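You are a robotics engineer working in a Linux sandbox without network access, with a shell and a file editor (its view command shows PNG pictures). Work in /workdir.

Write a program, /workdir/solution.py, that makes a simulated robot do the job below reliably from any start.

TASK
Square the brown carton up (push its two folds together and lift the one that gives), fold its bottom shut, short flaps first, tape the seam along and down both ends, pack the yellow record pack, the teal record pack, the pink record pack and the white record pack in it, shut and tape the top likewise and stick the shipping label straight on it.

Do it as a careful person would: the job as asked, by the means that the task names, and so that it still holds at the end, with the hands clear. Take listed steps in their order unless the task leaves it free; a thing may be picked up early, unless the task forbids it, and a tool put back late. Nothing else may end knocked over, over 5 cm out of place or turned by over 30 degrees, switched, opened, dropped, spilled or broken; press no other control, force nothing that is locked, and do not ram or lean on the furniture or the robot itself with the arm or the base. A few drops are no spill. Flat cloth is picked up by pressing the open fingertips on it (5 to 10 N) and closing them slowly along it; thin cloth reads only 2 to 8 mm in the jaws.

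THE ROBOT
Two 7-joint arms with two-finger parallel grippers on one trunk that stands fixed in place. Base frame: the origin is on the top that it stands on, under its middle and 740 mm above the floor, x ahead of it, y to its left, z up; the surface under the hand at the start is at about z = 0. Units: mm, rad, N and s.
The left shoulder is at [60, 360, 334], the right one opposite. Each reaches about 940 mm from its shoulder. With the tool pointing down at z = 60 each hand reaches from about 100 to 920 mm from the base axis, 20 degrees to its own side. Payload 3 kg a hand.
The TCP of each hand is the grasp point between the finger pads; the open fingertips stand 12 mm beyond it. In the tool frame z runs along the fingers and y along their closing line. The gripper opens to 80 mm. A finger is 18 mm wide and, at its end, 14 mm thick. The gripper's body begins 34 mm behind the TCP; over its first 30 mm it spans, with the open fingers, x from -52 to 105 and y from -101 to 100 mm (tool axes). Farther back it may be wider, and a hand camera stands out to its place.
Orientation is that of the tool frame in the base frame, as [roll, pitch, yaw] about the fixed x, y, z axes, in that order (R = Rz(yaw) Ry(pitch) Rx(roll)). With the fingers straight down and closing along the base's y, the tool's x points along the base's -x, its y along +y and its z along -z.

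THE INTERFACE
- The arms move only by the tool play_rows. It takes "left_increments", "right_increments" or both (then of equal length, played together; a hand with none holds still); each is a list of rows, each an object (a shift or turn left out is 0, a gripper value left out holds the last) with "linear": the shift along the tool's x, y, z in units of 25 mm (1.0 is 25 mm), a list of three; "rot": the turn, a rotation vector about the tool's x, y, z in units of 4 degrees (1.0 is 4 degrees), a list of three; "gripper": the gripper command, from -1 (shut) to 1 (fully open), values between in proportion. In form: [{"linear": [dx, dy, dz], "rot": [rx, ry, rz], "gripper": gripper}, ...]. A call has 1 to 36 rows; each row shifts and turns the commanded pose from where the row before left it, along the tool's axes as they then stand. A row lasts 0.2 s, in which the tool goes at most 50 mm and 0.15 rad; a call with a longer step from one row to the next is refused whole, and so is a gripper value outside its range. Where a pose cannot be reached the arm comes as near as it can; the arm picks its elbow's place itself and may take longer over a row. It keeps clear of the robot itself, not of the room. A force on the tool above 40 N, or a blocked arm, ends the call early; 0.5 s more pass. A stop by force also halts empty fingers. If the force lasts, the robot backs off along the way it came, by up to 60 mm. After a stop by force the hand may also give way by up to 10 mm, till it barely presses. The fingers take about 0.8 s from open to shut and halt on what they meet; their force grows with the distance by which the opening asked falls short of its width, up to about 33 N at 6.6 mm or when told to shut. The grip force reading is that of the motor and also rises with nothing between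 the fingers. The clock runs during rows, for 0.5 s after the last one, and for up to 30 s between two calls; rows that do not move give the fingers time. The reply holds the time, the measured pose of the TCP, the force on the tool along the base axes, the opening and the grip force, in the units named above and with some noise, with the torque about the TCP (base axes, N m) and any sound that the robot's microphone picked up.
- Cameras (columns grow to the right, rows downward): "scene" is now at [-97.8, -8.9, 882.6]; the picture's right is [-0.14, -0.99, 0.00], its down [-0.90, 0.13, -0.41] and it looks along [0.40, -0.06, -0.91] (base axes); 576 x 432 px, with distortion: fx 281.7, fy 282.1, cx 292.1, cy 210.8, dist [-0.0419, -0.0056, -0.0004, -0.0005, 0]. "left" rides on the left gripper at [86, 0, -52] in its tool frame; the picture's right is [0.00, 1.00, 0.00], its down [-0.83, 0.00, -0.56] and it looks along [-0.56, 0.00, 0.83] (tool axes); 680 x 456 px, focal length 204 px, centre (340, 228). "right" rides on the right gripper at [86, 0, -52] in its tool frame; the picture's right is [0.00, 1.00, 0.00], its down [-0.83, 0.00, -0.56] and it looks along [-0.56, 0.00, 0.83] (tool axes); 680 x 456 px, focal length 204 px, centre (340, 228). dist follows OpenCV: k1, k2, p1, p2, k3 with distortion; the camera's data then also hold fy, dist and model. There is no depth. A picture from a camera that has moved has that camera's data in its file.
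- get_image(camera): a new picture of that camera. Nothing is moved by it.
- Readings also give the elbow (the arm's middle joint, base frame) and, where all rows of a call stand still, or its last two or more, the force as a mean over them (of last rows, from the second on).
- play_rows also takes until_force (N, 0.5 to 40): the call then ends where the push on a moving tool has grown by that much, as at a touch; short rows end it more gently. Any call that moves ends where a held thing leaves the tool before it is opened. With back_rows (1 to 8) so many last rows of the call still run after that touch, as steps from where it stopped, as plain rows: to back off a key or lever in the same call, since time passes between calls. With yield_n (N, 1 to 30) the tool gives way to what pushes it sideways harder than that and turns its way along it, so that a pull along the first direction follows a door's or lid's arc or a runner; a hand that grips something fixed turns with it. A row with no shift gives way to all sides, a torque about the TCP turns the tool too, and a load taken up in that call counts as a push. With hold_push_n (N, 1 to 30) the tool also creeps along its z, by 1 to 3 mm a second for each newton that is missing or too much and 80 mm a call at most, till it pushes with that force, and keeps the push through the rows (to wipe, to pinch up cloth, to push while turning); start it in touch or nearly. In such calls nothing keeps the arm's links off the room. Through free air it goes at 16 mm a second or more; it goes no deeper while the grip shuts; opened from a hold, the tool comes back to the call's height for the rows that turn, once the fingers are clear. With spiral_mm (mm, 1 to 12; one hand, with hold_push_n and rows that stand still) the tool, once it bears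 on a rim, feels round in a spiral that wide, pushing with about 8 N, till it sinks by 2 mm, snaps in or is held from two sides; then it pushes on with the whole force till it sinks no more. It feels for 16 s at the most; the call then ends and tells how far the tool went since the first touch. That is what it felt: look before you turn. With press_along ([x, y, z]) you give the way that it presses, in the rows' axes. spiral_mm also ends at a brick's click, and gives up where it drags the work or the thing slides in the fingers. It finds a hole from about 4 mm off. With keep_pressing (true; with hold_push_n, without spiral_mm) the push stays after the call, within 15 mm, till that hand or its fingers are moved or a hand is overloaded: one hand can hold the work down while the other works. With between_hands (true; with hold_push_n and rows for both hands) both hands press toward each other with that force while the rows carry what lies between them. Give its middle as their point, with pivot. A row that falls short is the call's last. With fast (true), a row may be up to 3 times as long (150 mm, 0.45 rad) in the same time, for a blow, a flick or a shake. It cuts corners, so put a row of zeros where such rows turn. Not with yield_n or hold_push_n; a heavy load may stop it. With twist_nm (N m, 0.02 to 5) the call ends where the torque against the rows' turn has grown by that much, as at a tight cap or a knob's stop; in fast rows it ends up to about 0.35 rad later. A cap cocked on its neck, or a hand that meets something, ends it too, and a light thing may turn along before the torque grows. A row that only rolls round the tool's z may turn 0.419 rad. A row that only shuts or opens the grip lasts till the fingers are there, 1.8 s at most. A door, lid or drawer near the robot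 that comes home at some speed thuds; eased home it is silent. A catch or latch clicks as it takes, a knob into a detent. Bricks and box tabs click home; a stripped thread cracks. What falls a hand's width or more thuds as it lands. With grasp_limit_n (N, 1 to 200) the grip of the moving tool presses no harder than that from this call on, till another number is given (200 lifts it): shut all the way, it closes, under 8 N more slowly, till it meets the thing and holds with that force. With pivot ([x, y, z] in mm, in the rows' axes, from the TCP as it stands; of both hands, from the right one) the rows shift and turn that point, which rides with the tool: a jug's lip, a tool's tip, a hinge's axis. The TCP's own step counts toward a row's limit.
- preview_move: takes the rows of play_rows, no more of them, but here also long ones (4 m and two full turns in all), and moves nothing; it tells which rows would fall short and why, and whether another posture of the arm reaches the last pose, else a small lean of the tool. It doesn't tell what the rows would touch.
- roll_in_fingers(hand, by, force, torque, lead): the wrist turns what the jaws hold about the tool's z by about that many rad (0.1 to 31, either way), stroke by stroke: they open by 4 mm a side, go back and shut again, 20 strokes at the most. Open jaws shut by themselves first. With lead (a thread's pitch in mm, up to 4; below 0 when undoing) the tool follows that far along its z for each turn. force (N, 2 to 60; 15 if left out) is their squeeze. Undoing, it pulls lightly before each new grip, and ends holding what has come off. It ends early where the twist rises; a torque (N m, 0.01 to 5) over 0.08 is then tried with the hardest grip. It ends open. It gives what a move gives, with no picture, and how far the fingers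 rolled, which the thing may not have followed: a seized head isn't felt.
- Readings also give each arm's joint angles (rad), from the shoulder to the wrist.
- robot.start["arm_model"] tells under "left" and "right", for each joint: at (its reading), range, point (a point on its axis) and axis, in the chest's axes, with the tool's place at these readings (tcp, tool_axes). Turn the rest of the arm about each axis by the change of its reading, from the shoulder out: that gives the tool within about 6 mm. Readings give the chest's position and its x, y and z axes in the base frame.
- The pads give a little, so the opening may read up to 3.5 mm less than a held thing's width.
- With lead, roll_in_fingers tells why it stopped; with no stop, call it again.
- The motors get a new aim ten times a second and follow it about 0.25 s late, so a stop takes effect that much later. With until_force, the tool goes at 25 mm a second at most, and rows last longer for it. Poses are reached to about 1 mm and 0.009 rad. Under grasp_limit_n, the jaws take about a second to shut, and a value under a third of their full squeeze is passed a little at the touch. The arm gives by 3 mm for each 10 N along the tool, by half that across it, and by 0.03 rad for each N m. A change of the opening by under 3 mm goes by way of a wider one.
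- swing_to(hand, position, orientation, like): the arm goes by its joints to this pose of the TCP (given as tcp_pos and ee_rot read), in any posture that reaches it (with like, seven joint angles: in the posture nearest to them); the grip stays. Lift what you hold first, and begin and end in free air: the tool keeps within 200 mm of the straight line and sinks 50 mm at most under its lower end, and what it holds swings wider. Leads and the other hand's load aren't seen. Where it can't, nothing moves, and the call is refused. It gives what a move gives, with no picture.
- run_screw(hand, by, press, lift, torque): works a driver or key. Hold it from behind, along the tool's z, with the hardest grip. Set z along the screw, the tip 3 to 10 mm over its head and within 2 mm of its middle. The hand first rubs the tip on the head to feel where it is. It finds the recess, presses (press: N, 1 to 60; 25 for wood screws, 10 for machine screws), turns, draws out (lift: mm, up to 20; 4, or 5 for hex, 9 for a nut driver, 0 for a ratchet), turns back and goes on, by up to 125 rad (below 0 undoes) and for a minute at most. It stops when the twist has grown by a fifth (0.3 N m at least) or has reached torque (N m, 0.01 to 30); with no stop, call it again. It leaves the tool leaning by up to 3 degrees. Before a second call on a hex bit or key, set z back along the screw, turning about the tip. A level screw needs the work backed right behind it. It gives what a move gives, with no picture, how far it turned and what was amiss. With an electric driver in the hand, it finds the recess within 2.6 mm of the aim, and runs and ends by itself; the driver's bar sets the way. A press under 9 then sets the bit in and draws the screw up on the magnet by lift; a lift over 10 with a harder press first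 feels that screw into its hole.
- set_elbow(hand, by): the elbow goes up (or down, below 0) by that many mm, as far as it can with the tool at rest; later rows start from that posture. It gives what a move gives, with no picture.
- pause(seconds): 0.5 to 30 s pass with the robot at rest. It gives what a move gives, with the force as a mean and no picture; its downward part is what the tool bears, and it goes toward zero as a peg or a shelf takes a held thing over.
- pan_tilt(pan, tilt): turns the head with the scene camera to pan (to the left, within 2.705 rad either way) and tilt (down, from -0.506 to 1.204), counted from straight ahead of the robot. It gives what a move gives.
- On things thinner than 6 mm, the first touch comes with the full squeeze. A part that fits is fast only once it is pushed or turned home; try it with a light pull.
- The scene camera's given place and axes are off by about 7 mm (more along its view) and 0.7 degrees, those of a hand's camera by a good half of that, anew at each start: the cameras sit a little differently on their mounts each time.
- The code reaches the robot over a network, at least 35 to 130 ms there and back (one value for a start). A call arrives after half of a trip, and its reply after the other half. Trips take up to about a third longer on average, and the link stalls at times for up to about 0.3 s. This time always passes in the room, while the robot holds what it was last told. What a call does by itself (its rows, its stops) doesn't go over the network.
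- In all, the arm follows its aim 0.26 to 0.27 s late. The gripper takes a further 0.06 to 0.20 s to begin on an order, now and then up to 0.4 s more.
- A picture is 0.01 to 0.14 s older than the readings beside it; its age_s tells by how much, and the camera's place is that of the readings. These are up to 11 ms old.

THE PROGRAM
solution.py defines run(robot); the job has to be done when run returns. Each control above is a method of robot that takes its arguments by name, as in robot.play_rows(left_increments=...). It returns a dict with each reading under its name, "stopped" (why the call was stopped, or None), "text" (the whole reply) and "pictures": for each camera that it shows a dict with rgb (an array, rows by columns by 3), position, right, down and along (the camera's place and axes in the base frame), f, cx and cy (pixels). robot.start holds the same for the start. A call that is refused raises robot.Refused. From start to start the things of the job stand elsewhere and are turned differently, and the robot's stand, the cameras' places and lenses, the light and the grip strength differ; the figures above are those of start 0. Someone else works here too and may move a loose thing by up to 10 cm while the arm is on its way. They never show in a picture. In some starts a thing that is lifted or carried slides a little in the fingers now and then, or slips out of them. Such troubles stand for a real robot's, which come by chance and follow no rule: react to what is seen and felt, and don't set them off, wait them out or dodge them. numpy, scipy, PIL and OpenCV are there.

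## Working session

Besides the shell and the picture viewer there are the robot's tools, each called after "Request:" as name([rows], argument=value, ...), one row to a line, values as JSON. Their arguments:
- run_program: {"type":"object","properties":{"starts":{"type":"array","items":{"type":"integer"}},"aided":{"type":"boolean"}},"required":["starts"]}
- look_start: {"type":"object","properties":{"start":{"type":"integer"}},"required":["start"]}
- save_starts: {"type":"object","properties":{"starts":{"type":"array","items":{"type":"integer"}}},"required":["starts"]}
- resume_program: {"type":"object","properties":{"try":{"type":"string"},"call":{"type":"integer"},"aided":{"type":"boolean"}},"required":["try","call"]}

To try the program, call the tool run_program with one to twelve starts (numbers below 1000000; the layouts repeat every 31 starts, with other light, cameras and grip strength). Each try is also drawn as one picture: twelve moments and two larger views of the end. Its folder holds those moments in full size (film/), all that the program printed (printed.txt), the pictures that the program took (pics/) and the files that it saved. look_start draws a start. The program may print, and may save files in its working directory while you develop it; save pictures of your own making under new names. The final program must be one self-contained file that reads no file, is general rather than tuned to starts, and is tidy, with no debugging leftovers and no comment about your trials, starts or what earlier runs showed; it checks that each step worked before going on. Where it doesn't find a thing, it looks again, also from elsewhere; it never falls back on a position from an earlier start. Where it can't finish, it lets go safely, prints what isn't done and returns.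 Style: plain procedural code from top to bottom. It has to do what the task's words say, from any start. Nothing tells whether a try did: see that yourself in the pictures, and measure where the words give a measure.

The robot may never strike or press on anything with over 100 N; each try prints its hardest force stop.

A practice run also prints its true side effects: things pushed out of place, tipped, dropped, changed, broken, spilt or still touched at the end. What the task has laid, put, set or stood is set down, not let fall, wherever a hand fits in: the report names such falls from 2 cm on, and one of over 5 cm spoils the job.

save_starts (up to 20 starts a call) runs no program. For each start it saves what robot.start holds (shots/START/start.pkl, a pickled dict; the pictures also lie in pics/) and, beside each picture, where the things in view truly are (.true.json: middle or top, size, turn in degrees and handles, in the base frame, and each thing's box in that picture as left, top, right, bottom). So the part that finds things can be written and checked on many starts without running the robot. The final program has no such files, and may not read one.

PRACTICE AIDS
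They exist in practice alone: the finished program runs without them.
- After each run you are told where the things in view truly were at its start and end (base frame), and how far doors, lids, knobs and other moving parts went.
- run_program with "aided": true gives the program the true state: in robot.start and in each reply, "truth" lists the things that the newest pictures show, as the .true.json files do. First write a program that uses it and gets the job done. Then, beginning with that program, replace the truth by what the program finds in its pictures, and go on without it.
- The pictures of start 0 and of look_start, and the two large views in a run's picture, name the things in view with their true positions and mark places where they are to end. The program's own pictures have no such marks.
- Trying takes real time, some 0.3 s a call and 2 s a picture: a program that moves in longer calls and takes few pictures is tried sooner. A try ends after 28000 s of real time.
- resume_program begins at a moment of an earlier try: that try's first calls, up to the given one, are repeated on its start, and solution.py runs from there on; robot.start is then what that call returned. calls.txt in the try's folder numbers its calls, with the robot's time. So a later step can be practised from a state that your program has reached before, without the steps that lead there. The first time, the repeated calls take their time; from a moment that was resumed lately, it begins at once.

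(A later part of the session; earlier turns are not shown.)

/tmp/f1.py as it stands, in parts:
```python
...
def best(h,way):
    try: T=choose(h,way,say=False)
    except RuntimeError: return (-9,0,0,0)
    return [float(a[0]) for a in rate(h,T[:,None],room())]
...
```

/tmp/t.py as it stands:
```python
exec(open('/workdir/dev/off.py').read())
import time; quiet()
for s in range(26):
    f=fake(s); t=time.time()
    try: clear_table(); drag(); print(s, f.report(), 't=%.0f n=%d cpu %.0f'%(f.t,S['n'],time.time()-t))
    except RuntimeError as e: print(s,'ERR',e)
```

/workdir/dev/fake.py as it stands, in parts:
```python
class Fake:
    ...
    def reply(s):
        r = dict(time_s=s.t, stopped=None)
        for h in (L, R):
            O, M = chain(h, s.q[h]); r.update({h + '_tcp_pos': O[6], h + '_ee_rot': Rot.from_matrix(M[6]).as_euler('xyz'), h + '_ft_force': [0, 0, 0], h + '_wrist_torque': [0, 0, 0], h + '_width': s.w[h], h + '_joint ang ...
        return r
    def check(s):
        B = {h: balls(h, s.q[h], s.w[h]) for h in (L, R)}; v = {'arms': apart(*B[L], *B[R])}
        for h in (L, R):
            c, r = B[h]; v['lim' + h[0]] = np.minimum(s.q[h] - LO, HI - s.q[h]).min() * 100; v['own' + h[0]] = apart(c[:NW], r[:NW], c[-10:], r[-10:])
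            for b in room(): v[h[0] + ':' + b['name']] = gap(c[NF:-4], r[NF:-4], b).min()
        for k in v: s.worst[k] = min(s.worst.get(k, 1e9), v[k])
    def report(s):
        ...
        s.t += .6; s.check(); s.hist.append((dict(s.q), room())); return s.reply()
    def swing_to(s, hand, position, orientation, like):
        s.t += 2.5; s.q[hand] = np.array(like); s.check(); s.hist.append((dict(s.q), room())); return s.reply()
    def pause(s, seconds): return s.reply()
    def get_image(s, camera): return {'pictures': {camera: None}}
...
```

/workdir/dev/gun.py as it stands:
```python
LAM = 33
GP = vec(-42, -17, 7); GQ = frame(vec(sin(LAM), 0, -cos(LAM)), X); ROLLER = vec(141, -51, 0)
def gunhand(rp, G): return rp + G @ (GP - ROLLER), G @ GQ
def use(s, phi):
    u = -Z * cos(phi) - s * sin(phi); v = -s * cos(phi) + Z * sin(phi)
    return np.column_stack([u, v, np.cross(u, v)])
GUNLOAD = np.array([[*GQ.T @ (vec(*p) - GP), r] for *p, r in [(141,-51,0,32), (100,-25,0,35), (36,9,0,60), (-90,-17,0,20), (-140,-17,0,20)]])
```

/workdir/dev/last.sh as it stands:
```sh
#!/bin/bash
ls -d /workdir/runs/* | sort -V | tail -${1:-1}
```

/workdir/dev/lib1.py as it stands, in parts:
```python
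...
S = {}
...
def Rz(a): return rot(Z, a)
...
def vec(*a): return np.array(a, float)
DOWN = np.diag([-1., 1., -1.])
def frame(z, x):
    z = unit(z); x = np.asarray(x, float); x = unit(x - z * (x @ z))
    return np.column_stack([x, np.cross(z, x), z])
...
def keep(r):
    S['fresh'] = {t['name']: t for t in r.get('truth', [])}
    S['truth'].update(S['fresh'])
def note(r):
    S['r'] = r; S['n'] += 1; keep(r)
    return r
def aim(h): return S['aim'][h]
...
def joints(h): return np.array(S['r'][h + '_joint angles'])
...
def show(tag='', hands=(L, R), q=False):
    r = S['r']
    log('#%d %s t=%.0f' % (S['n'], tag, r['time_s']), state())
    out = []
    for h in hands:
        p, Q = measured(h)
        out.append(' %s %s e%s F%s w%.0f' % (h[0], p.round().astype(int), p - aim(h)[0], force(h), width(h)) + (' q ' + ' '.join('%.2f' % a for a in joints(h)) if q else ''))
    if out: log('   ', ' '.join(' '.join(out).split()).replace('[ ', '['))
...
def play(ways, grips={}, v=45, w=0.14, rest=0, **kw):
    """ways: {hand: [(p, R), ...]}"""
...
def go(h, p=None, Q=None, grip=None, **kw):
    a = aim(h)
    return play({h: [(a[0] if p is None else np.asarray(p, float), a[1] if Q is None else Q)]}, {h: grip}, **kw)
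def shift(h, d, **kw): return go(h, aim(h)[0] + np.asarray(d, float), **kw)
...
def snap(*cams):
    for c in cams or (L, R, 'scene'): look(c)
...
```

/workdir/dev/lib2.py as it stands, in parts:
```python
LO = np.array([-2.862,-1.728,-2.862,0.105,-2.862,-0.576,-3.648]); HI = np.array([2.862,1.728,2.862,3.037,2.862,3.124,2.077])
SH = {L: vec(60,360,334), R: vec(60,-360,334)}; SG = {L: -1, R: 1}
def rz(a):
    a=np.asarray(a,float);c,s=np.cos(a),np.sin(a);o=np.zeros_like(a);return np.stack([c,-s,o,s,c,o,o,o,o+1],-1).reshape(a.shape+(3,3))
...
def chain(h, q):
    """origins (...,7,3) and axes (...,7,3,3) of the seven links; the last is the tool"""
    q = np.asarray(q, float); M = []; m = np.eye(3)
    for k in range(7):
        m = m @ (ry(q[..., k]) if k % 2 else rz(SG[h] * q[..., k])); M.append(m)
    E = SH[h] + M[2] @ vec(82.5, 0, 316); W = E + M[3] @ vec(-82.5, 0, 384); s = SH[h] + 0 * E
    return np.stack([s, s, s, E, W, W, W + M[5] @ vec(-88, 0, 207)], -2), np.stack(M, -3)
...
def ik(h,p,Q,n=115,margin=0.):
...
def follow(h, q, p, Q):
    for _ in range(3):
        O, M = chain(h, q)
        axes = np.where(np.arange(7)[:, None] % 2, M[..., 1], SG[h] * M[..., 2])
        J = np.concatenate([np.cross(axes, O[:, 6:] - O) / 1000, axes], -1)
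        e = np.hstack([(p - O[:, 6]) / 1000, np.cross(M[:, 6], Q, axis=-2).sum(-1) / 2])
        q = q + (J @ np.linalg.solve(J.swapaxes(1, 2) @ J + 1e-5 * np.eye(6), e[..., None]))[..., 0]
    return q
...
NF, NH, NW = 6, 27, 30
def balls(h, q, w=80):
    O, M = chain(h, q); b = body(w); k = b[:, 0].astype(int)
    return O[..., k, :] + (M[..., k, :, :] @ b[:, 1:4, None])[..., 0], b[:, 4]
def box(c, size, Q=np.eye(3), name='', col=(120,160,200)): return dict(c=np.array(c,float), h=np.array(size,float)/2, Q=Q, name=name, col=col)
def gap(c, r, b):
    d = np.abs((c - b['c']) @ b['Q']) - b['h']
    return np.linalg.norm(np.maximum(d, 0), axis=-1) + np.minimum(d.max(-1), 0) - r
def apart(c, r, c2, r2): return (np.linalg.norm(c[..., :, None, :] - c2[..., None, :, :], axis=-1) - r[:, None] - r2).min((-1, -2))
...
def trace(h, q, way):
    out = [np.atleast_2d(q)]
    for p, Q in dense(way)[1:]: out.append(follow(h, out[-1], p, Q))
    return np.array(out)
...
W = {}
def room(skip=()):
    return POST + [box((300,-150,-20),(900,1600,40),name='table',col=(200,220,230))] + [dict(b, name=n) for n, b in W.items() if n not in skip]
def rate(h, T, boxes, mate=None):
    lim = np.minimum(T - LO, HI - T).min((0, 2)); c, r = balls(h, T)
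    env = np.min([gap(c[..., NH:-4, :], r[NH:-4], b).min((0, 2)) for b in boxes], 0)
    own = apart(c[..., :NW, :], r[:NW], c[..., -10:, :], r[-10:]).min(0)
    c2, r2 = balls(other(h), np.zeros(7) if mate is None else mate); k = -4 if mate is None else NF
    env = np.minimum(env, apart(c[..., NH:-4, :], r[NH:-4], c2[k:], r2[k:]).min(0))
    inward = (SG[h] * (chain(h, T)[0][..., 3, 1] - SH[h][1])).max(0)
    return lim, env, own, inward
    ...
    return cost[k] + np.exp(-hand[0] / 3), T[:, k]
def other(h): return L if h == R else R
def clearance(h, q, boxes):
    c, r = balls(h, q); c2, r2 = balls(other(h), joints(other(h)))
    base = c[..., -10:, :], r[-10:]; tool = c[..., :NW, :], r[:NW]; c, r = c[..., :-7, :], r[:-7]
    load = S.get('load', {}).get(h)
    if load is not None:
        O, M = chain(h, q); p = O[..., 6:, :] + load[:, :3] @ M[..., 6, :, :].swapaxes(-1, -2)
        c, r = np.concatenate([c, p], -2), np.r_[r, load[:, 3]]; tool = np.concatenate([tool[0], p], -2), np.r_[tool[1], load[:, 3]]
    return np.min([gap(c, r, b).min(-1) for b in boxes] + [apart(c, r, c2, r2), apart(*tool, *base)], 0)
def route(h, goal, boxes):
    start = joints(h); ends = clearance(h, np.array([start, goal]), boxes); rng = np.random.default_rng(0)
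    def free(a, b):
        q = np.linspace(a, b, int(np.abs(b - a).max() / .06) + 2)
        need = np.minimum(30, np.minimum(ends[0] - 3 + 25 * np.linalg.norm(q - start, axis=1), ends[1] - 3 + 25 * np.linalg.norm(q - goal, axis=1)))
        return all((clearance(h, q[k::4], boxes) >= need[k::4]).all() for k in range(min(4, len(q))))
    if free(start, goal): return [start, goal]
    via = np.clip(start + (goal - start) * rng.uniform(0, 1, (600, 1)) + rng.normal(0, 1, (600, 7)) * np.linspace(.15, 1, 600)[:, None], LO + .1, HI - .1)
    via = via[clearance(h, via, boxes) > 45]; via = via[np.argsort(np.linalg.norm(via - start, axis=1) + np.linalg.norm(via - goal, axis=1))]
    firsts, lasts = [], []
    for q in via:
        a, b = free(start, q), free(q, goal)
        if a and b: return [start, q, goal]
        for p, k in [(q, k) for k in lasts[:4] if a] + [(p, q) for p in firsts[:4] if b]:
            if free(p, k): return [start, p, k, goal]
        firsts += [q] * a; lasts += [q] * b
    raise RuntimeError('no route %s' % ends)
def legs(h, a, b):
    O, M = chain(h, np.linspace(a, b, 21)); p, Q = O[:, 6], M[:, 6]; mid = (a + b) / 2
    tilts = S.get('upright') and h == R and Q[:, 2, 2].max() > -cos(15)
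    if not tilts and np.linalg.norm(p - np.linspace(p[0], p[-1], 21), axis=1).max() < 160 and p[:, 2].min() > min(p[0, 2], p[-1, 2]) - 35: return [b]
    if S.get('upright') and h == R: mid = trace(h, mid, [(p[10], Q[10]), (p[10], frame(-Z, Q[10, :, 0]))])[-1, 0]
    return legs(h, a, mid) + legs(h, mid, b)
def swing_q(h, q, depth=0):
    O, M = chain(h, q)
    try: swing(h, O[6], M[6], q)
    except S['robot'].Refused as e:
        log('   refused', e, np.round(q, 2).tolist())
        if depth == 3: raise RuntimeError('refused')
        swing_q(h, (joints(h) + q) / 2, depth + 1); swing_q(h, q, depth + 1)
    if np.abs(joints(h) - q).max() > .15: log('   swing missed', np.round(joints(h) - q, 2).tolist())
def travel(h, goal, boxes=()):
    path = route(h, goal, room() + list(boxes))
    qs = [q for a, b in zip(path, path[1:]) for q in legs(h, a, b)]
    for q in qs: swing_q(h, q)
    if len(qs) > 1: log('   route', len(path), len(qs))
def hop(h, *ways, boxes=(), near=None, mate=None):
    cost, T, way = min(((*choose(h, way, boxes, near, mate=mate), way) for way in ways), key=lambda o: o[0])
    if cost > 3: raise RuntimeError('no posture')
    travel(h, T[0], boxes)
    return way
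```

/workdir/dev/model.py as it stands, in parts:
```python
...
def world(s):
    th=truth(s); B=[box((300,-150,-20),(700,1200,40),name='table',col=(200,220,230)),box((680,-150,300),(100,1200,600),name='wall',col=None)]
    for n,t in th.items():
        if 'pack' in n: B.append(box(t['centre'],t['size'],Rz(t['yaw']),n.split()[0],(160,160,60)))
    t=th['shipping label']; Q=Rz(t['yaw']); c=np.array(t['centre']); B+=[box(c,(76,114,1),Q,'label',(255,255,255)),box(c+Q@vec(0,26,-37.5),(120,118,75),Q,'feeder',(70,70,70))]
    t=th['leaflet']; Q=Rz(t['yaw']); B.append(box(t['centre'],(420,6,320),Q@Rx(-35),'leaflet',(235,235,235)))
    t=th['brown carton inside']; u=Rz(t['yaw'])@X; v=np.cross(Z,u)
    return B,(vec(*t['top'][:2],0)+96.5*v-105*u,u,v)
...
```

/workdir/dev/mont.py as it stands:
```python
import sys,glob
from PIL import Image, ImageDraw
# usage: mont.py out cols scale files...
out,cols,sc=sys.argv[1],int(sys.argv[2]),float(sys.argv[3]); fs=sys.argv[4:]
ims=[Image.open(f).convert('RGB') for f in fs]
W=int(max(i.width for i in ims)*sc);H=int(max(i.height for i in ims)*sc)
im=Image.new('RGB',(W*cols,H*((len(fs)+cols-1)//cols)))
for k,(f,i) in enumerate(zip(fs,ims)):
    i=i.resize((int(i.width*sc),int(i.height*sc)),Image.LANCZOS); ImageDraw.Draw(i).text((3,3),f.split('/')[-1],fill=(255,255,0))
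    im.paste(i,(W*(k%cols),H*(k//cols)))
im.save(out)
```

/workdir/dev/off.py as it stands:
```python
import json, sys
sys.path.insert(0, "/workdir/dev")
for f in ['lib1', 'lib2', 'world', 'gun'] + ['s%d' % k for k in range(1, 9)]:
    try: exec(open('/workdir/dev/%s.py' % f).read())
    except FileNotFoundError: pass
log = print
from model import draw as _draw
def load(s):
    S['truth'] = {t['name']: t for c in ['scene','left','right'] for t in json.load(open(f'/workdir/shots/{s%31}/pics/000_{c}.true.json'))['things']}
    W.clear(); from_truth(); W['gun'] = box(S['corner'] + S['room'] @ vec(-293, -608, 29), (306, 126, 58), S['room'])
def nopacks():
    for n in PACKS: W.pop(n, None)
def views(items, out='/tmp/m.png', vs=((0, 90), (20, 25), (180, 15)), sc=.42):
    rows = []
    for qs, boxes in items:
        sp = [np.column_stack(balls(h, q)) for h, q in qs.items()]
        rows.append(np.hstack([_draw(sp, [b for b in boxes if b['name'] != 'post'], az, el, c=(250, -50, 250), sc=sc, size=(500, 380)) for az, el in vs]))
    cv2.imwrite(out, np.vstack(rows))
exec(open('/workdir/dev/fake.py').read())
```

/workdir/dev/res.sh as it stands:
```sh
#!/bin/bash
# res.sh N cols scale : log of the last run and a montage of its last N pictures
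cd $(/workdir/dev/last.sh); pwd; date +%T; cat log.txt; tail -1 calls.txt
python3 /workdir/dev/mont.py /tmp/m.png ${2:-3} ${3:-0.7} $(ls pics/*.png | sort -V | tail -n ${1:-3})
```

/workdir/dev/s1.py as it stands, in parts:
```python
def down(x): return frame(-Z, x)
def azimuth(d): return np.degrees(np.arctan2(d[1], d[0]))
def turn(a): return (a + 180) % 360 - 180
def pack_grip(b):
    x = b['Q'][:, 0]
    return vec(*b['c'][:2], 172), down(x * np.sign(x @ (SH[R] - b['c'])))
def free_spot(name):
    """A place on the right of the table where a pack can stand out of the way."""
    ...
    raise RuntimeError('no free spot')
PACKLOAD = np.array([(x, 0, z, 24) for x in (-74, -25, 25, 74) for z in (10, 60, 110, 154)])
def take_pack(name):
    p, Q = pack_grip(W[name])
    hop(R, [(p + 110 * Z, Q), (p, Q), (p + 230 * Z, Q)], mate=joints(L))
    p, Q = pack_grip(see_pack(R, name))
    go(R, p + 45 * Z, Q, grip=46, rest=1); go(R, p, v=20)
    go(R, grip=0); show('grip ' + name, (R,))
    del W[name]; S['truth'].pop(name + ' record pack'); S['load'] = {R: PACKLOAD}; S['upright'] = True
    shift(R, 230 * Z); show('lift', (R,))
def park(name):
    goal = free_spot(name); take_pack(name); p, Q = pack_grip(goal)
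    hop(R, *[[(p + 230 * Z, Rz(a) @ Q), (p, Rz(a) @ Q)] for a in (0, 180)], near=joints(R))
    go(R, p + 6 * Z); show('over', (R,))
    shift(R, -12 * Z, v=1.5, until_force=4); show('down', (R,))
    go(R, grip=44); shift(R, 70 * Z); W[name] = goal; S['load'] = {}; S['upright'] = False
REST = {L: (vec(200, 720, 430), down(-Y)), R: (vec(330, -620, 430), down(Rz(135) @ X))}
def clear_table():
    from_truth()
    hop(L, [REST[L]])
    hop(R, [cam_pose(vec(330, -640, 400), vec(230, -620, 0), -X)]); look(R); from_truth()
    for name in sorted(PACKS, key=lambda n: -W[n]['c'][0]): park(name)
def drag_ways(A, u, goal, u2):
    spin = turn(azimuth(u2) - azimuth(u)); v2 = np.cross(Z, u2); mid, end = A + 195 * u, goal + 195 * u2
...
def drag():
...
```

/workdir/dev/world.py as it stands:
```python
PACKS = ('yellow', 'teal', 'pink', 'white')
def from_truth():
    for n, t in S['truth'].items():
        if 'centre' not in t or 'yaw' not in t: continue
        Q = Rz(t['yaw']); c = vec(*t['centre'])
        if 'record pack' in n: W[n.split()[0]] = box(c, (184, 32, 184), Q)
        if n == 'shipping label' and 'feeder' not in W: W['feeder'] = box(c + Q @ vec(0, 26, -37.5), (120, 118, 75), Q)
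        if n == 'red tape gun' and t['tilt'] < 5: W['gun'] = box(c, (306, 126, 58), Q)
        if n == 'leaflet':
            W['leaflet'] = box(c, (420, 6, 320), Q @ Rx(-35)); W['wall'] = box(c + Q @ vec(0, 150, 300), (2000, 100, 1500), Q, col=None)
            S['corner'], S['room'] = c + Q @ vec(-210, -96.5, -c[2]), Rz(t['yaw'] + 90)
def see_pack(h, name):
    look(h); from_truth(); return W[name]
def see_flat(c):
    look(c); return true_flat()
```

```bash
cd /workdir/dev; python3 - <<'E'
s=open('lib2.py').read()
s=s.replace("""    via = via[clearance(h, via, boxes) > 45]""","""    if S.get('upright') and h == R: via = level(h, via); via = via[((via > LO + .1) & (via < HI - .1)).all(1) & (chain(h, via)[1][:, 6, 2, 2] < -.99)]
    via = via[clearance(h, via, boxes) > 45]""")
s=s.replace("mid = trace(h, mid, [(p[10], Q[10]), (p[10], frame(-Z, Q[10, :, 0]))])[-1, 0]","mid = level(h, mid[None])[0]")
s=s.replace("def route(","""def level(h, q):
    O, M = chain(h, q); Q = rz(np.arctan2(-M[:, 6, 1, 0], -M[:, 6, 0, 0])) @ DOWN
    return follow(h, follow(h, q, O[:, 6], Q), O[:, 6], Q)
def route(""")
open('lib2.py','w').write(s)
E
python3 /tmp/t.py | cut -c1-175
```

```text
0 r:teal=15 r:pink=15 r:white=15 t=137 n=79 cpu 7
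1 r:white=15 t=126 n=75 cpu 6
2 limr=14 r:post=-3 r:foot=12 r:teal=15 r:pink=15 r:white=15 r:wall=5 t=145 n=83 cpu 7
3 ERR maximum recursion depth exceeded
4 ERR maximum recursion depth exceeded
5 ERR maximum recursion depth exceeded
6 ERR maximum recursion depth exceeded
7 ERR maximum recursion depth exceeded
8 ERR maximum recursion depth exceeded
9 ERR maximum recursion depth exceeded
10 ERR maximum recursion depth exceeded
11 ERR maximum recursion depth exceeded
12 ERR maximum recursion depth exceeded
13 ERR maximum recursion depth exceeded
14 ERR maximum recursion depth exceeded
15 ERR maximum recursion depth exceeded
16 ERR maximum recursion depth exceeded
17 ERR maximum recursion depth exceeded
18 ERR maximum recursion depth exceeded
19 ERR maximum recursion depth exceeded
20 ERR maximum recursion depth exceeded
21 ERR maximum recursion depth exceeded
22 ERR maximum recursion depth exceeded
23 ERR maximum recursion depth exceeded
24 ERR maximum recursion depth exceeded
25 ERR maximum recursion depth exceeded
```

```bash
cd /workdir/dev; python3 - <<'E'
s=open('lib2.py').read()
import re
s=s.replace("""    if S.get('upright') and h == R: via = level(h, via); via = via[((via > LO + .1) & (via < HI - .1)).all(1) & (chain(h, via)[1][:, 6, 2, 2] < -.99)]\n""","")
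a=s.index("def level("); b=s.index("def route("); s=s[:a]+s[b:]
a=s.index("def legs("); b=s.index("def swing_q")
s=s[:a]+'''def legs(h, a, b):
    p = chain(h, np.linspace(a, b, 20))[0][:, 6]
    if np.linalg.norm(p - np.linspace(p[0], p[-1], 20), axis=1).max() < 160 and p[:, 2].min() > min(p[0, 2], p[-1, 2]) - 35: return [b]
    return legs(h, a, (a + b) / 2) + legs(h, (a + b) / 2, b)
def tool(h, q):
    O, M = chain(h, q)
    return O[..., 6, :], M[..., 6, :, :]
'''+s[b:]
s=s.replace("def hop(h, *ways, boxes=(), near=None, mate=None):","def best(h, ways, boxes=(), near=None, mate=None):").replace("""    travel(h, T[0], boxes)
    return way
""","""    return way, T
def hop(h, *ways, boxes=(), near=None, mate=None):
    way, T = best(h, ways, boxes, near, mate)
    travel(h, T[0], boxes)
    return way
""")
open('lib2.py','w').write(s)
s=open('s1.py').read()
s=s.replace("; S['upright'] = True","").replace("; S['upright'] = False","")
s=s.replace("    hop(R, *[[(p + 230 * Z, Rz(a) @ Q), (p, Rz(a) @ Q)] for a in (0, 180)], near=joints(R))","    carry([[(p + 230 * Z, Rz(a) @ Q), (p, Rz(a) @ Q)] for a in (0, 180)])")
s=s.replace("def park(","""def carry(ways):
    way, T = best(R, ways, near=joints(R), mate=joints(L))
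    for q in np.linspace(joints(R), T[0], 4)[1:3]:
        p, Q = tool(R, q)
        swing_q(R, trace(R, q, [(p, Q), (vec(np.clip(p[0], 330, 420), p[1], way[0][0][2]), down(Q[:, 0]))])[-1, 0])
    swing_q(R, T[0])
def park(""")
open('s1.py','w').write(s)
s=open('fake.py').read()
s=s.replace("s.t += 2.5; s.q[hand] = np.array(like); s.check();","""for q in np.linspace(s.q[hand], like, 9)[1:]: s.q[hand] = q; s.check()
        s.t += 2.5;""")
s=s.replace("        for k in v: s.worst","""        ld = S['load'].get(R)
        if ld is not None:
            p, Q = tool(R, s.q[R]); c = p + ld[:, :3] @ Q.T
            if ld is PACKLOAD: v['30-tilt'] = 30 - np.degrees(np.arccos(min(1, -Q[2, 2])))
            for b in room():
                if b['name'] != 'table': v['load:' + b['name']] = gap(c, ld[:, 3], b).min() + 8
            v['load:L'] = apart(c, ld[:, 3], *B[L])
        for k in v: s.worst""")
open('fake.py','w').write(s)
E
python3 /tmp/t.py | cut -c1-175
```

```text
0 r:teal=15 r:pink=15 r:white=15 30-tilt=0 load:leaflet=-3 t=134 n=78 cpu 3
1 r:white=15 load:foot=1 t=131 n=77 cpu 3
2 r:teal=15 r:pink=15 r:white=15 r:wall=5 30-tilt=-6 t=133 n=78 cpu 4
3 limr=10 r:teal=15 r:pink=15 r:white=15 30-tilt=-1 t=129 n=76 cpu 4
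4 arms=4 r:teal=15 r:pink=15 r:white=15 r:wall=1 30-tilt=-1 load:L=-13 t=133 n=78 cpu 4
5 limr=10 r:post=14 r:teal=15 r:pink=15 30-tilt=-1 load:foot=11 load:L=11 t=135 n=79 cpu 4
6 r:teal=15 r:pink=15 r:white=15 r:wall=1 30-tilt=1 t=132 n=77 cpu 3
7 arms=7 limr=10 r:post=6 r:teal=15 r:white=15 r:wall=-15 30-tilt=0 load:foot=10 load:leaflet=-19 load:L=9 t=139 n=80 cpu 4
8 r:post=15 r:teal=15 r:pink=15 r:white=15 30-tilt=0 load:leaflet=9 t=139 n=80 cpu 4
9 arms=15 l:wall=-4 r:post=15 r:teal=15 r:pink=15 30-tilt=-1 load:leaflet=9 load:L=0 t=136 n=79 cpu 4
10 r:teal=15 r:pink=15 r:white=15 load:foot=10 load:L=8 t=129 n=76 cpu 3
11 r:white=15 30-tilt=15 load:pink=-20 t=139 n=80 cpu 5
12 ERR no route [40.   4.7]
13 arms=-9 limr=10 r:teal=15 r:pink=15 r:white=15 30-tilt=5 load:leaflet=7 load:L=-4 t=136 n=79 cpu 3
14 r:teal=15 r:pink=15 r:white=15 30-tilt=0 load:leaflet=11 t=131 n=77 cpu 3
15 r:teal=15 r:pink=15 r:white=15 30-tilt=1 load:leaflet=8 load:L=-5 t=136 n=79 cpu 4
16 r:teal=15 r:white=15 30-tilt=1 load:leaflet=15 t=128 n=76 cpu 4
17 arms=14 r:teal=15 r:pink=15 r:white=15 load:L=-0 t=135 n=79 cpu 3
18 r:post=8 r:teal=15 r:pink=15 r:white=15 30-tilt=1 load:foot=3 t=137 n=79 cpu 4
19 arms=1 r:teal=15 r:pink=15 r:white=15 r:wall=12 30-tilt=-0 load:leaflet=3 load:L=7 t=131 n=77 cpu 4
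20 l:wall=1 limr=11 r:post=6 r:teal=15 r:pink=15 30-tilt=-3 load:foot=-22 load:leaflet=15 t=132 n=77 cpu 5
21 l:wall=13 r:teal=15 r:pink=15 r:wall=6 30-tilt=-1 load:leaflet=8 t=134 n=78 cpu 4
22 limr=9 r:post=-1 r:teal=15 r:white=15 30-tilt=-1 load:foot=-7 t=134 n=78 cpu 4
23 limr=10 r:teal=15 r:pink=15 r:white=15 30-tilt=1 t=139 n=80 cpu 3
24 r:post=6 r:teal=15 r:pink=15 30-tilt=-3 load:feeder=-10 t=134 n=78 cpu 4
25 r:teal=15 r:pink=15 r:white=15 30-tilt=1 load:leaflet=14 load:L=10 t=129 n=76 cpu 4
```

```bash
cd /workdir/dev; python3 - <<'E'
s=open('lib2.py').read()
a=s.index("def rate("); b=s.index("def other(h)")
s=s[:a]+'''def rate(h, T, boxes=(), mate=None):
    boxes = room() + list(boxes)
    lim = np.minimum(T - LO, HI - T).min((0, 2)); c, r = balls(h, T)
    lim = np.where(np.abs(np.diff(T, axis=0, prepend=T[:1])).max((0, 2)) < .5, lim, -1)
    env = np.min([gap(c[..., NH:-4, :], r[NH:-4], b).min((0, 2)) for b in boxes], 0)
    own = apart(c[..., :NW, :], r[:NW], c[..., -10:, :], r[-10:]).min(0)
    c2, r2 = balls(other(h), np.zeros(7) if mate is None else mate); k = -4 if mate is None else NF
    env = np.minimum(env, apart(c[..., NH:-4, :], r[NH:-4], c2[k:], r2[k:]).min(0))
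    inward = (SG[h] * (chain(h, T)[0][..., 3, 1] - SH[h][1])).max(0)
    hand = min((gap(c[:, np.argmax(lim), NF:NH], r[NF:NH], b).min(), b['name']) for b in boxes)
    S['rated'] = hand, lim, env, own, inward
    return np.exp(-hand[0] / 3) + np.exp(-np.maximum(lim, -1) / .04) + np.exp(-env / 12) + np.exp(-own / 12) + np.exp((.55 - T[..., 3].min(0).clip(0)) / .08) + (np.maximum(inward - 60, 0) / 400) ** 2
def choose(h, way, boxes=(), near=None, say=True, mate=None):
    qs = ik(h, *way[0], n=230, margin=.02); keep = []
    for q in qs:
        if all(np.abs(q - k).max() > .12 for k in keep): keep.append(q)
    if not keep: return np.inf, None
    T = trace(h, np.array(keep), way)
    cost = rate(h, T, boxes, mate) + .05 * np.linalg.norm(T[0] - (vec(0, 0, 0, 2.3, 0, 1.2, -.8) if near is None else near), axis=1)
    k = np.argmin(cost); hand, lim, env, own, inward = S['rated']
    if say: log('   choose', h, 'cost %.2f' % cost[k], 'hand %.0f %s' % hand, 'lim %.2f env %.0f own %.0f in %.0f' % (lim[k], env[k], own[k], inward[k]), ' '.join('%.1f' % a for a in T[0, k]), '->', ' '.join('%.1f' % a for a in T[-1, k]))
    return cost[k], T[:, k]
'''+s[b:]
open('lib2.py','w').write(s)
s=open('s1.py').read()
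a=s.index("PACKLOAD ="); b=s.index("REST =")
s=s[:a]+'''PACKLOAD = np.array([(x, 0, z, 24) for x in (-74, -25, 25, 74) for z in (10, 60, 110, 154)])
def take_pack(name, onward):
    p, Q = pack_grip(W[name])
    hop(R, [(p + 110 * Z, Q), (p, Q), (p + 220 * Z, Q), onward], mate=joints(L))
    p, Q = pack_grip(see_pack(R, name))
    go(R, p + 45 * Z, Q, grip=46, rest=1); go(R, p, v=20)
    go(R, grip=0); show('grip ' + name, (R,))
    del W[name]; S['truth'].pop(name + ' record pack'); S['load'] = {R: PACKLOAD}
    play({R: [(p + 220 * Z, Q), onward]}); show('lift', (R,), True)
def smoothest(h, ways):
    costs = [rate(h, trace(h, joints(h), [aim(h)] + way), mate=joints(other(h)))[0] for way in ways]
    return min(costs), ways[np.argmin(costs)]
def park(name):
    goal = free_spot(name); take_pack(name, (vec(400, -120, 400), down(Rz(-120) @ X))); p, Q = pack_grip(goal)
    spin = turn(azimuth(Q[:, 0]) + 120) % 180
    ways = [[(vec(430, -480, 400), Rz(a / 2) @ aim(R)[1]), (p + 220 * Z, Rz(a) @ aim(R)[1]), (p + 6 * Z, Rz(a) @ aim(R)[1])] for a in (spin - 180, spin)]
    if smoothest(R, ways)[0] > .2: note(S['robot'].set_elbow(hand=R, by=400))
    cost, way = smoothest(R, ways); log('   cost %.2f' % cost)
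    play({R: way}); show('over', (R,), True)
    shift(R, -12 * Z, v=1.5, until_force=4); show('down', (R,))
    go(R, grip=44); S['load'] = {}; shift(R, 70 * Z); W[name] = goal
'''+s[b:]
open('s1.py','w').write(s)
s=open('fake.py').read()
s=s.replace("    def pause(s","""    def set_elbow(s, hand, by):
        h = hand; p, Q = tool(h, s.q[h])
        for _ in range(60):
            qs = ik(h, p, Q, n=600, margin=.05); qs = qs[np.abs(qs - s.q[h]).max(1) < .25]
            if len(qs): s.q[h] = qs[np.argmax(chain(h, qs)[0][:, 3, 2])]
        s.t += 3; s.check(); return s.reply()
    def pause(s""")
open('fake.py','w').write(s)
E
python3 /tmp/t.py | sed 's/r:[a-z]*=15 //g' | cut -c1-175
```

```text
0 limr=5 t=125 n=66 cpu 4
1 limr=5 load:foot=1 t=127 n=67 cpu 5
2 limr=5 r:wall=5 t=121 n=65 cpu 4
3 limr=5 t=122 n=65 cpu 4
4 arms=4 limr=5 r:wall=1 load:L=-14 t=126 n=67 cpu 4
5 limr=5 r:post=6 load:foot=11 load:L=11 t=126 n=67 cpu 4
6 limr=5 r:wall=1 t=124 n=66 cpu 4
7 arms=8 limr=5 r:post=2 r:wall=5 load:foot=10 load:L=9 t=133 n=69 cpu 3
8 limr=5 t=127 n=67 cpu 5
9 arms=15 l:wall=-4 limr=5 load:L=-0 t=122 n=65 cpu 4
10 limr=5 r:post=12 load:foot=10 load:L=8 t=124 n=66 cpu 4
11 limr=5 t=127 n=67 cpu 4
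12 arms=-1 l:wall=-5 limr=5 r:post=-4 r:wall=-21 load:L=3 t=127 n=67 cpu 5
13 arms=-9 limr=5 load:L=-4 t=123 n=65 cpu 5
14 limr=5 t=123 n=66 cpu 5
15 limr=5 load:L=-5 t=125 n=66 cpu 4
16 limr=5 t=121 n=65 cpu 3
17 arms=14 limr=5 load:L=-1 t=124 n=66 cpu 3
18 limr=5 r:post=9 load:foot=3 t=127 n=67 cpu 3
19 arms=1 limr=5 load:L=6 t=124 n=66 cpu 3
20 l:wall=1 limr=5 r:post=-2 load:foot=-22 t=129 n=68 cpu 3
21 l:wall=13 limr=5 t=130 n=68 cpu 4
22 ERR no posture
23 limr=5 t=127 n=67 cpu 4
24 limr=5 r:post=6 t=121 n=65 cpu 3
25 limr=5 load:L=10 t=126 n=67 cpu 3
```

```bash
cd /workdir; python3 - <<'E'
import glob,json,numpy as np,sys,cv2
sys.path.insert(0,'dev'); from vis import *
out=[]
for f in glob.glob('runs/*/pics/*_right.json')+glob.glob('runs/*/pics/*_left.json'):
    j=json.load(open(f))
    if 'position' not in j: continue
    p=np.array(j['position']); d=np.array([30,0,80])-p; c=d@np.array(j['along'])/np.linalg.norm(d)
    if c>.6: out.append((np.linalg.norm(d), c, f, p))
out=sorted(out,key=lambda o:o[0])[:6]
for o in out: print(o)
import os; os.system('python3 dev/mont.py /tmp/m.png 3 0.8 '+' '.join(o[2].replace('.json','.png') for o in out))
E
```

```text
(np.float64(299.2789000247094), np.float64(0.8251299038442454), 'runs/032_start25/pics/040_right.json', array([312. , -82.5, 136.9]))
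(np.float64(328.73652063620796), np.float64(0.900539098689339), 'runs/032_start25/pics/055_right.json', array([347.7, -27.1, 160. ]))
(np.float64(342.22228156565143), np.float64(0.7191082908866341), 'runs/032_start25/pics/049_right.json', array([ 327.8, -143.4,  168.7]))
(np.float64(359.3473111072351), np.float64(0.8186627001425109), 'runs/032_start25/pics/064_right.json', array([361.2, -86.8, 189.1]))
(np.float64(413.36344782769555), np.float64(0.6265184581776372), 'runs/019_start25/pics/090_right.json', array([ 290.3, -315.4,  140.3]))
(np.float64(416.90164307663747), np.float64(0.644587001425179), 'runs/025_start25/pics/133_right.json', array([ 306.4, -254.9,  260.1]))
```

View /tmp/m.png

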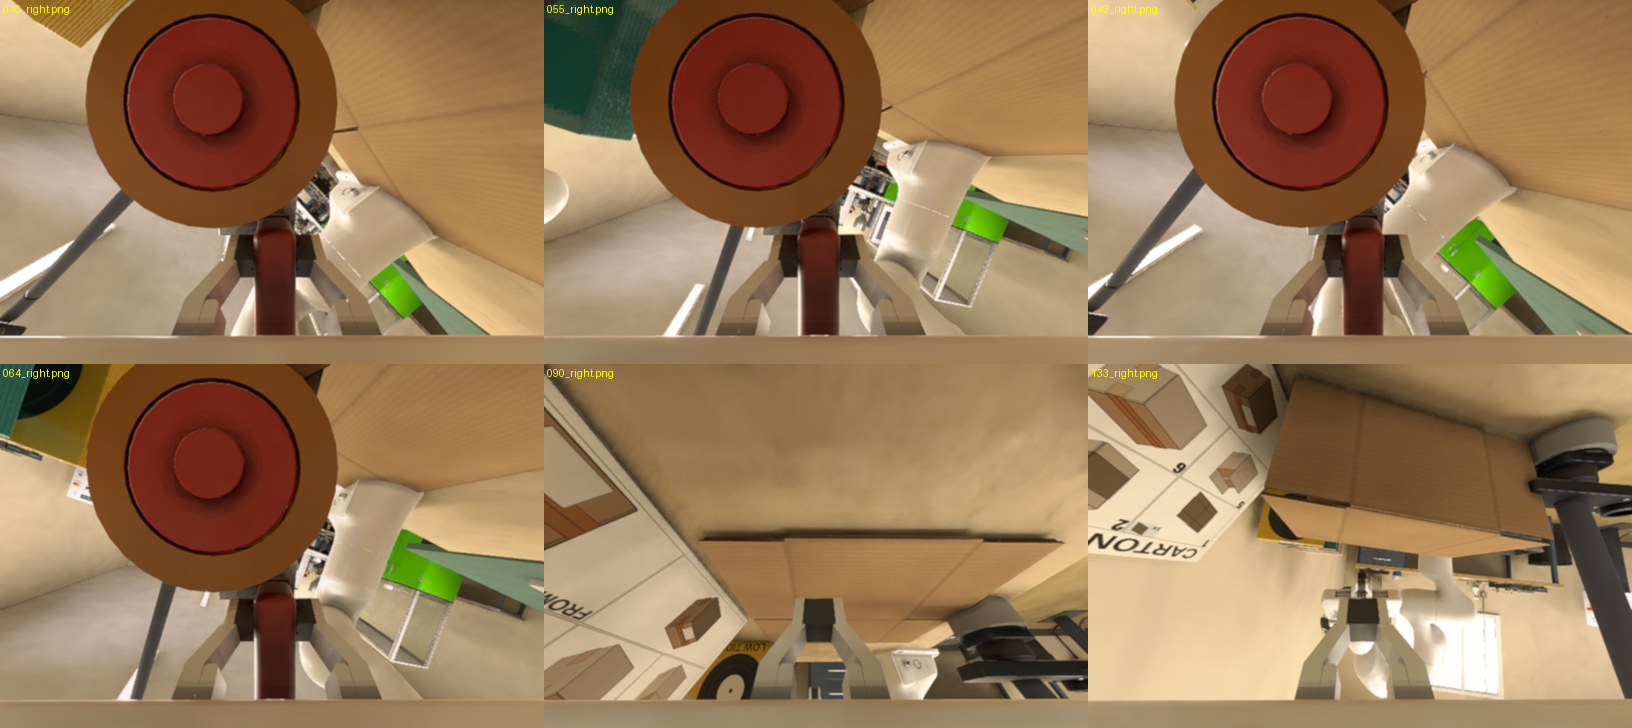

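```bash
cd /workdir/dev; python3 - <<'E'
s=open('lib2.py').read()
a=s.index("POST ="); b=s.index("W = {}")
s=s[:a]+"POST = [box((0, 0, 450), (50, 50, 900), name='post', col=(60,60,60)), box((0, 0, 25), (110, 110, 50), name='foot', col=(60,60,60)), box((0, 0, 75), (190, 46, 30), name='bracket', col=(60,60,60))]\n"+s[b:]
open('lib2.py','w').write(s)
s=open('s1.py').read()
s=s.replace("vec(200, 720, 430)","vec(80, 740, 430)")
open('s1.py','w').write(s)
E
python3 /tmp/t.py | sed 's/r:[a-z]*=15 //g; s/limr=5//' | cut -c1-175 | tr '\n' ';'
cat > e1.py <<'E'
def main(robot):
    clear_table(); drag(); snap('scene')
E
cat > b.sh <<'E'
cd /workdir/dev; cat lib1.py lib2.py world.py gun.py s[0-9].py "$@" > ../solution.py; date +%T
E
./b.sh e1.py
```

```text
0  t=127 n=67 cpu 4;1  load:bracket=3 t=126 n=67 cpu 4;2  r:wall=5 load:L=15 t=120 n=65 cpu 4;3  t=124 n=66 cpu 4;4 arms=0  r:wall=1 load:L=-15 t=125 n=67 cpu 4;5  load:L=7 t=123 n=66 cpu 4;6  r:wall=1 t=124 n=66 cpu 4;7  r:wall=5 load:L=5 t=130 n=68 cpu 4;8  t=129 n=68 cpu 4;9 arms=14 l:wall=-3  load:L=-3 t=122 n=65 cpu 4;10  load:L=5 t=129 n=68 cpu 4;11  t=129 n=68 cpu 3;12 arms=9 l:wall=-11  r:post=14 r:wall=-21 load:L=-1 t=127 n=67 cpu 4;13 arms=-12  load:L=-8 t=123 n=65 cpu 3;14  t=128 n=68 cpu 4;15 l:wall=14  load:L=-8 t=131 n=69 cpu 4;16  load:L=12 t=121 n=65 cpu 3;17 arms=10  load:L=-2 t=123 n=66 cpu 4;18  t=127 n=67 cpu 4;19 arms=-2  load:L=6 t=125 n=67 cpu 4;20 l:wall=0  r:post=13 load:foot=8 load:bracket=10 t=129 n=68 cpu 4;21 l:wall=11  load:L=14 t=130 n=68 cpu 4;22  r:post=14 load:bracket=5 t=124 n=66 cpu 3;23  t=127 n=67 cpu 3;24  t=129 n=68 cpu 4;25  load:L=7 t=128 n=68 cpu 4;13:58:46
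```

Request:
run_program(starts=[25], aided=true)

```text
start 25: the program ran to its end; ended at 102 s after 54 calls; force stops 1, the hardest at 40 N; side effects: ds pack is still touched; picture: runs/033_start25/film.png
truly, at the start (base frame, mm): yellow record pack middle [139.0, 155.0, 92.0], turned -88.0 degrees; brown carton inside top [117.0, -90.0, 94.0], turned -90.0 degrees; teal record pack middle [219.0, 159.0, 92.0], turned -91.0 degrees; pink record pack middle [299.0, 155.0, 92.0], turned -90.0 degrees; white record pack middle [379.0, 159.0, 92.0], turned -92.0 degrees; shipping label middle [324.0, -470.0, 75.0], turned -90.0 degrees; leaflet middle [540.0, -180.0, 133.0], turned -90.0 degrees; brown carton back top flap middle [363.0, -270.0, 12.0], turned to 0.0 degrees (shut 90.0, open 0.0); brown carton front top flap middle [363.0, -90.0, 2.0], turned to 0.0 degrees (shut 90.0, open 0.0); brown carton left top flap middle [359.0, -75.0, 9.0], turned to 0.0 degrees (shut 90.0, open 0.0); label feeder middle [350.0, -470.0, 38.0], turned -90.0 degrees; brown carton back wall middle [214.0, -270.0, 12.0], turned to 178.0 degrees (shut 90.0, open 0.0)
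truly, at the end (base frame, mm): yellow record pack middle [464.0, -613.0, 129.0], turned 180.0 degrees; brown carton inside top [117.0, -90.0, 94.0], turned -90.0 degrees; teal record pack middle [391.0, -750.0, 92.0], turned 90.0 degrees; pink record pack middle [452.0, -748.0, 92.0], turned 90.0 degrees; white record pack middle [512.0, -751.0, 92.0], turned -90.0 degrees; shipping label middle [324.0, -470.0, 75.0], turned -90.0 degrees; label feeder middle [350.0, -470.0, 38.0], turned -90.0 degrees; red tape gun middle [158.0, -598.0, 29.0], turned -2.0 degrees; brown carton back top flap middle [363.0, -270.0, 12.0], turned to 0.0 degrees (shut 90.0, open 0.0); leaflet middle [540.0, -180.0, 133.0], turned -90.0 degrees
truly, parts that move: brown carton back top flap turns from 90 (shut) to 0 (open) degrees: 0 at the start, 0 to 0 on the way, 0 at the end; brown carton front top flap turns from 90 (shut) to 0 (open) degrees: 0 at the start, 0 to 0 on the way, 0 at the end; brown carton left top flap turns from 90 (shut) to 0 (open) degrees: 0 at the start, 0 to 0 on the way, 0 at the end; brown carton back wall turns from 90 (shut) to 0 (open) degrees: 178 at the start, 178 to 178 on the way, 178 at the end; brown carton right wall turns from 90 (shut) to 0 (open) degrees: 2 at the start, 2 to 2 on the way, 2 at the end; brown carton back bottom flap turns from 90 (shut) to 0 (open) degrees: 0 at the start, 0 to 0 on the way, 0 at the end; brown carton left wall turns from 90 (shut) to 0 (open) degrees: 2 at the start, 2 to 2 on the way, 2 at the end; brown carton left bottom flap turns from 90 (shut) to 0 (open) degrees: 0 at the start, 0 to 0 on the way, 0 at the end
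```

```bash
cd /workdir/dev; ./res.sh 6 3 0.7 | cut -c1-170 | tail -60
```

```text
/workdir/runs/033_start25
14:01:17
   choose left cost 0.09 hand 457 wall lim 0.68 env 106 own 219 in 76 -0.8 -0.7 -0.5 2.4 -0.3 1.4 0.4 -> -0.8 -0.7 -0.5 2.4 -0.3 1.4 0.4
   route 2 2
   choose right cost 0.04 hand 55 wall lim 0.91 env 115 own 282 in -48 -0.3 0.0 -0.2 2.1 -0.4 1.7 -0.5 -> -0.3 0.0 -0.2 2.1 -0.4 1.7 -0.5
   choose right cost 0.08 hand 21 pink lim 0.70 env 120 own 250 in 114 0.2 0.4 0.9 1.9 -0.3 1.1 -0.3 -> -0.1 -0.6 0.6 2.3 0.3 1.3 -0.7
   route 4 3
#11 grip white t=16 carton [214 -90   2] y-90 t0 fB=0 fT=0 lB=0 lT=0 lw=2
    r [380 159 172] e[0.7 0.2 0.4] F[-0.3 -0.2 -0. ] w32
#12 lift t=19 carton [214 -90   2] y-90 t0 bT=0 fT=0 lT=0 lw=2
    r [401 -119 400] e[0.6 1. 0. ] F[0. -0.4 -5.3] w32 q -0.07 -0.55 0.58 2.34 0.30 1.28 -0.70
   cost 0.00
#13 over t=24 carton [214 -90   2] y-90 t0
    r [513 -751 180] e[1.8 -1.4 1.6] F[0.1 -0.5 -5. ] w32 q -0.41 0.36 -0.31 2.03 0.15 0.78 -2.39
#14 down t=26 carton [214 -90   2] y-90 t0
    r [513 -750 172] e[1.1 0. 0. ] F[-0.5 0.4 -3.7] w32
   choose right cost 0.08 hand 21 teal lim 0.69 env 84 own 257 in 118 0.3 0.2 0.9 2.1 -0.2 1.0 -0.3 -> 0.0 -0.5 0.5 2.3 0.2 1.3 -0.6
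   route 4 3
#23 grip pink t=40 carton [214 -90   2] y-90 t0 fB=0 fT=0 lB=0 lT=0 lw=2
    r [299 156 172] e[0.4 0.9 0. ] F[-0.1 -0. 0.3] w32
#24 lift t=43 carton [214 -90   2] y-90 t0 bT=0 fT=0 lT=0 lw=2
    r [400 -119 401] e[-0.3 1. 0.9] F[0.2 -0.3 -5.7] w32 q 0.08 -0.50 0.46 2.34 0.22 1.27 -0.62
   cost 0.00
#25 over t=48 carton [214 -90   2] y-90 t0
    r [452 -746 178] e[0.9 3.5 0.2] F[0.5 0.3 -5.4] w32 q -0.83 0.22 0.05 2.21 -0.02 0.70 0.80
#26 down t=50 carton [214 -90   2] y-90 t0
    r [452 -749 172] e[0. 1. -0.1] F[-0.2 0.9 -5.5] w32
   choose right cost 0.11 hand 21 yellow lim 0.65 env 73 own 221 in 102 -0.1 0.4 1.5 2.1 -0.5 1.0 0.1 -> -1.3 0.9 2.2 2.3 -0.7 1.5 0.2
   route 4 3
#35 grip teal t=64 carton [214 -90   2] y-90 t0 fB=0 fT=0 lB=0 lT=0 lw=2
    r [219 160 172] e[-0.3 1.3 -0.2] F[0.4 -0.1 0.1] w32
#36 lift t=68 carton [214 -90   2] y-90 t0 bT=0 fT=0 lT=0 lw=2
    r [401 -120 400] e[1.4 -0.5 -0.1] F[-0.1 0.4 -5.7] w32 q -1.26 0.91 2.20 2.29 -0.69 1.51 0.17
   cost 0.00
#37 over t=74 carton [214 -90   2] y-90 t0
    r [393 -750 179] e[1.3 0. 0.9] F[-0.3 1. -4.6] w32 q -2.27 1.06 1.53 2.25 -1.18 1.23 1.46
#38 down t=76 carton [214 -90   2] y-90 t0
    r [392 -750 172] e[0.8 -0.3 0. ] F[0.6 -0.4 -3.8] w32
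   choose right cost 0.17 hand 21 yellow lim 0.29 env 49 own 214 in 93 0.0 1.2 1.8 2.1 -1.2 1.6 0.6 -> -0.8 1.4 2.2 2.2 -1.1 2.0 0.5
   route 4 4
#48 grip yellow t=91 carton [214 -90   2] y-90 t0 fB=0 fT=0 lB=0 lT=0 lw=2
    r [139 155 172] e[-0.1 0.1 -0.3] F[0.2 -0.2 0.3] w32
  #49 {'the left upper arm leant on something, up to 11 N': ''}
#49 lift t=95 carton [214 -90   2] y-90 t0 bT=0 fT=0 lT=0 lw=2
    r [398 -122 401] e[-1.6 -1.9 1.2] F[0.8 -1.1 -5.1] w32 q -0.89 1.40 2.20 2.25 -1.02 1.91 0.47
   cost 0.00
  #51 STOP stopped in row 18 (right hand): the force on the tool passed its limit at 40 N (the readings are from after the stop); the commanded pose is now the measured o
#51 stop t=102 carton [214 -90   2] y-90 t0 bT=0
    l [80 740 430] e[-0.3 -0.3 0.1] F[0.5 0.2 -0.5] w80 q -0.82 -0.68 -0.54 2.36 -0.34 1.40 0.37 r [512 -614 195] e[0. 0. 0.] F[1.5 0.5 -4.6] w32 q -1.87 0.56 1.38 2.28 -
ABORT stop
54 102.0 s get_image
```

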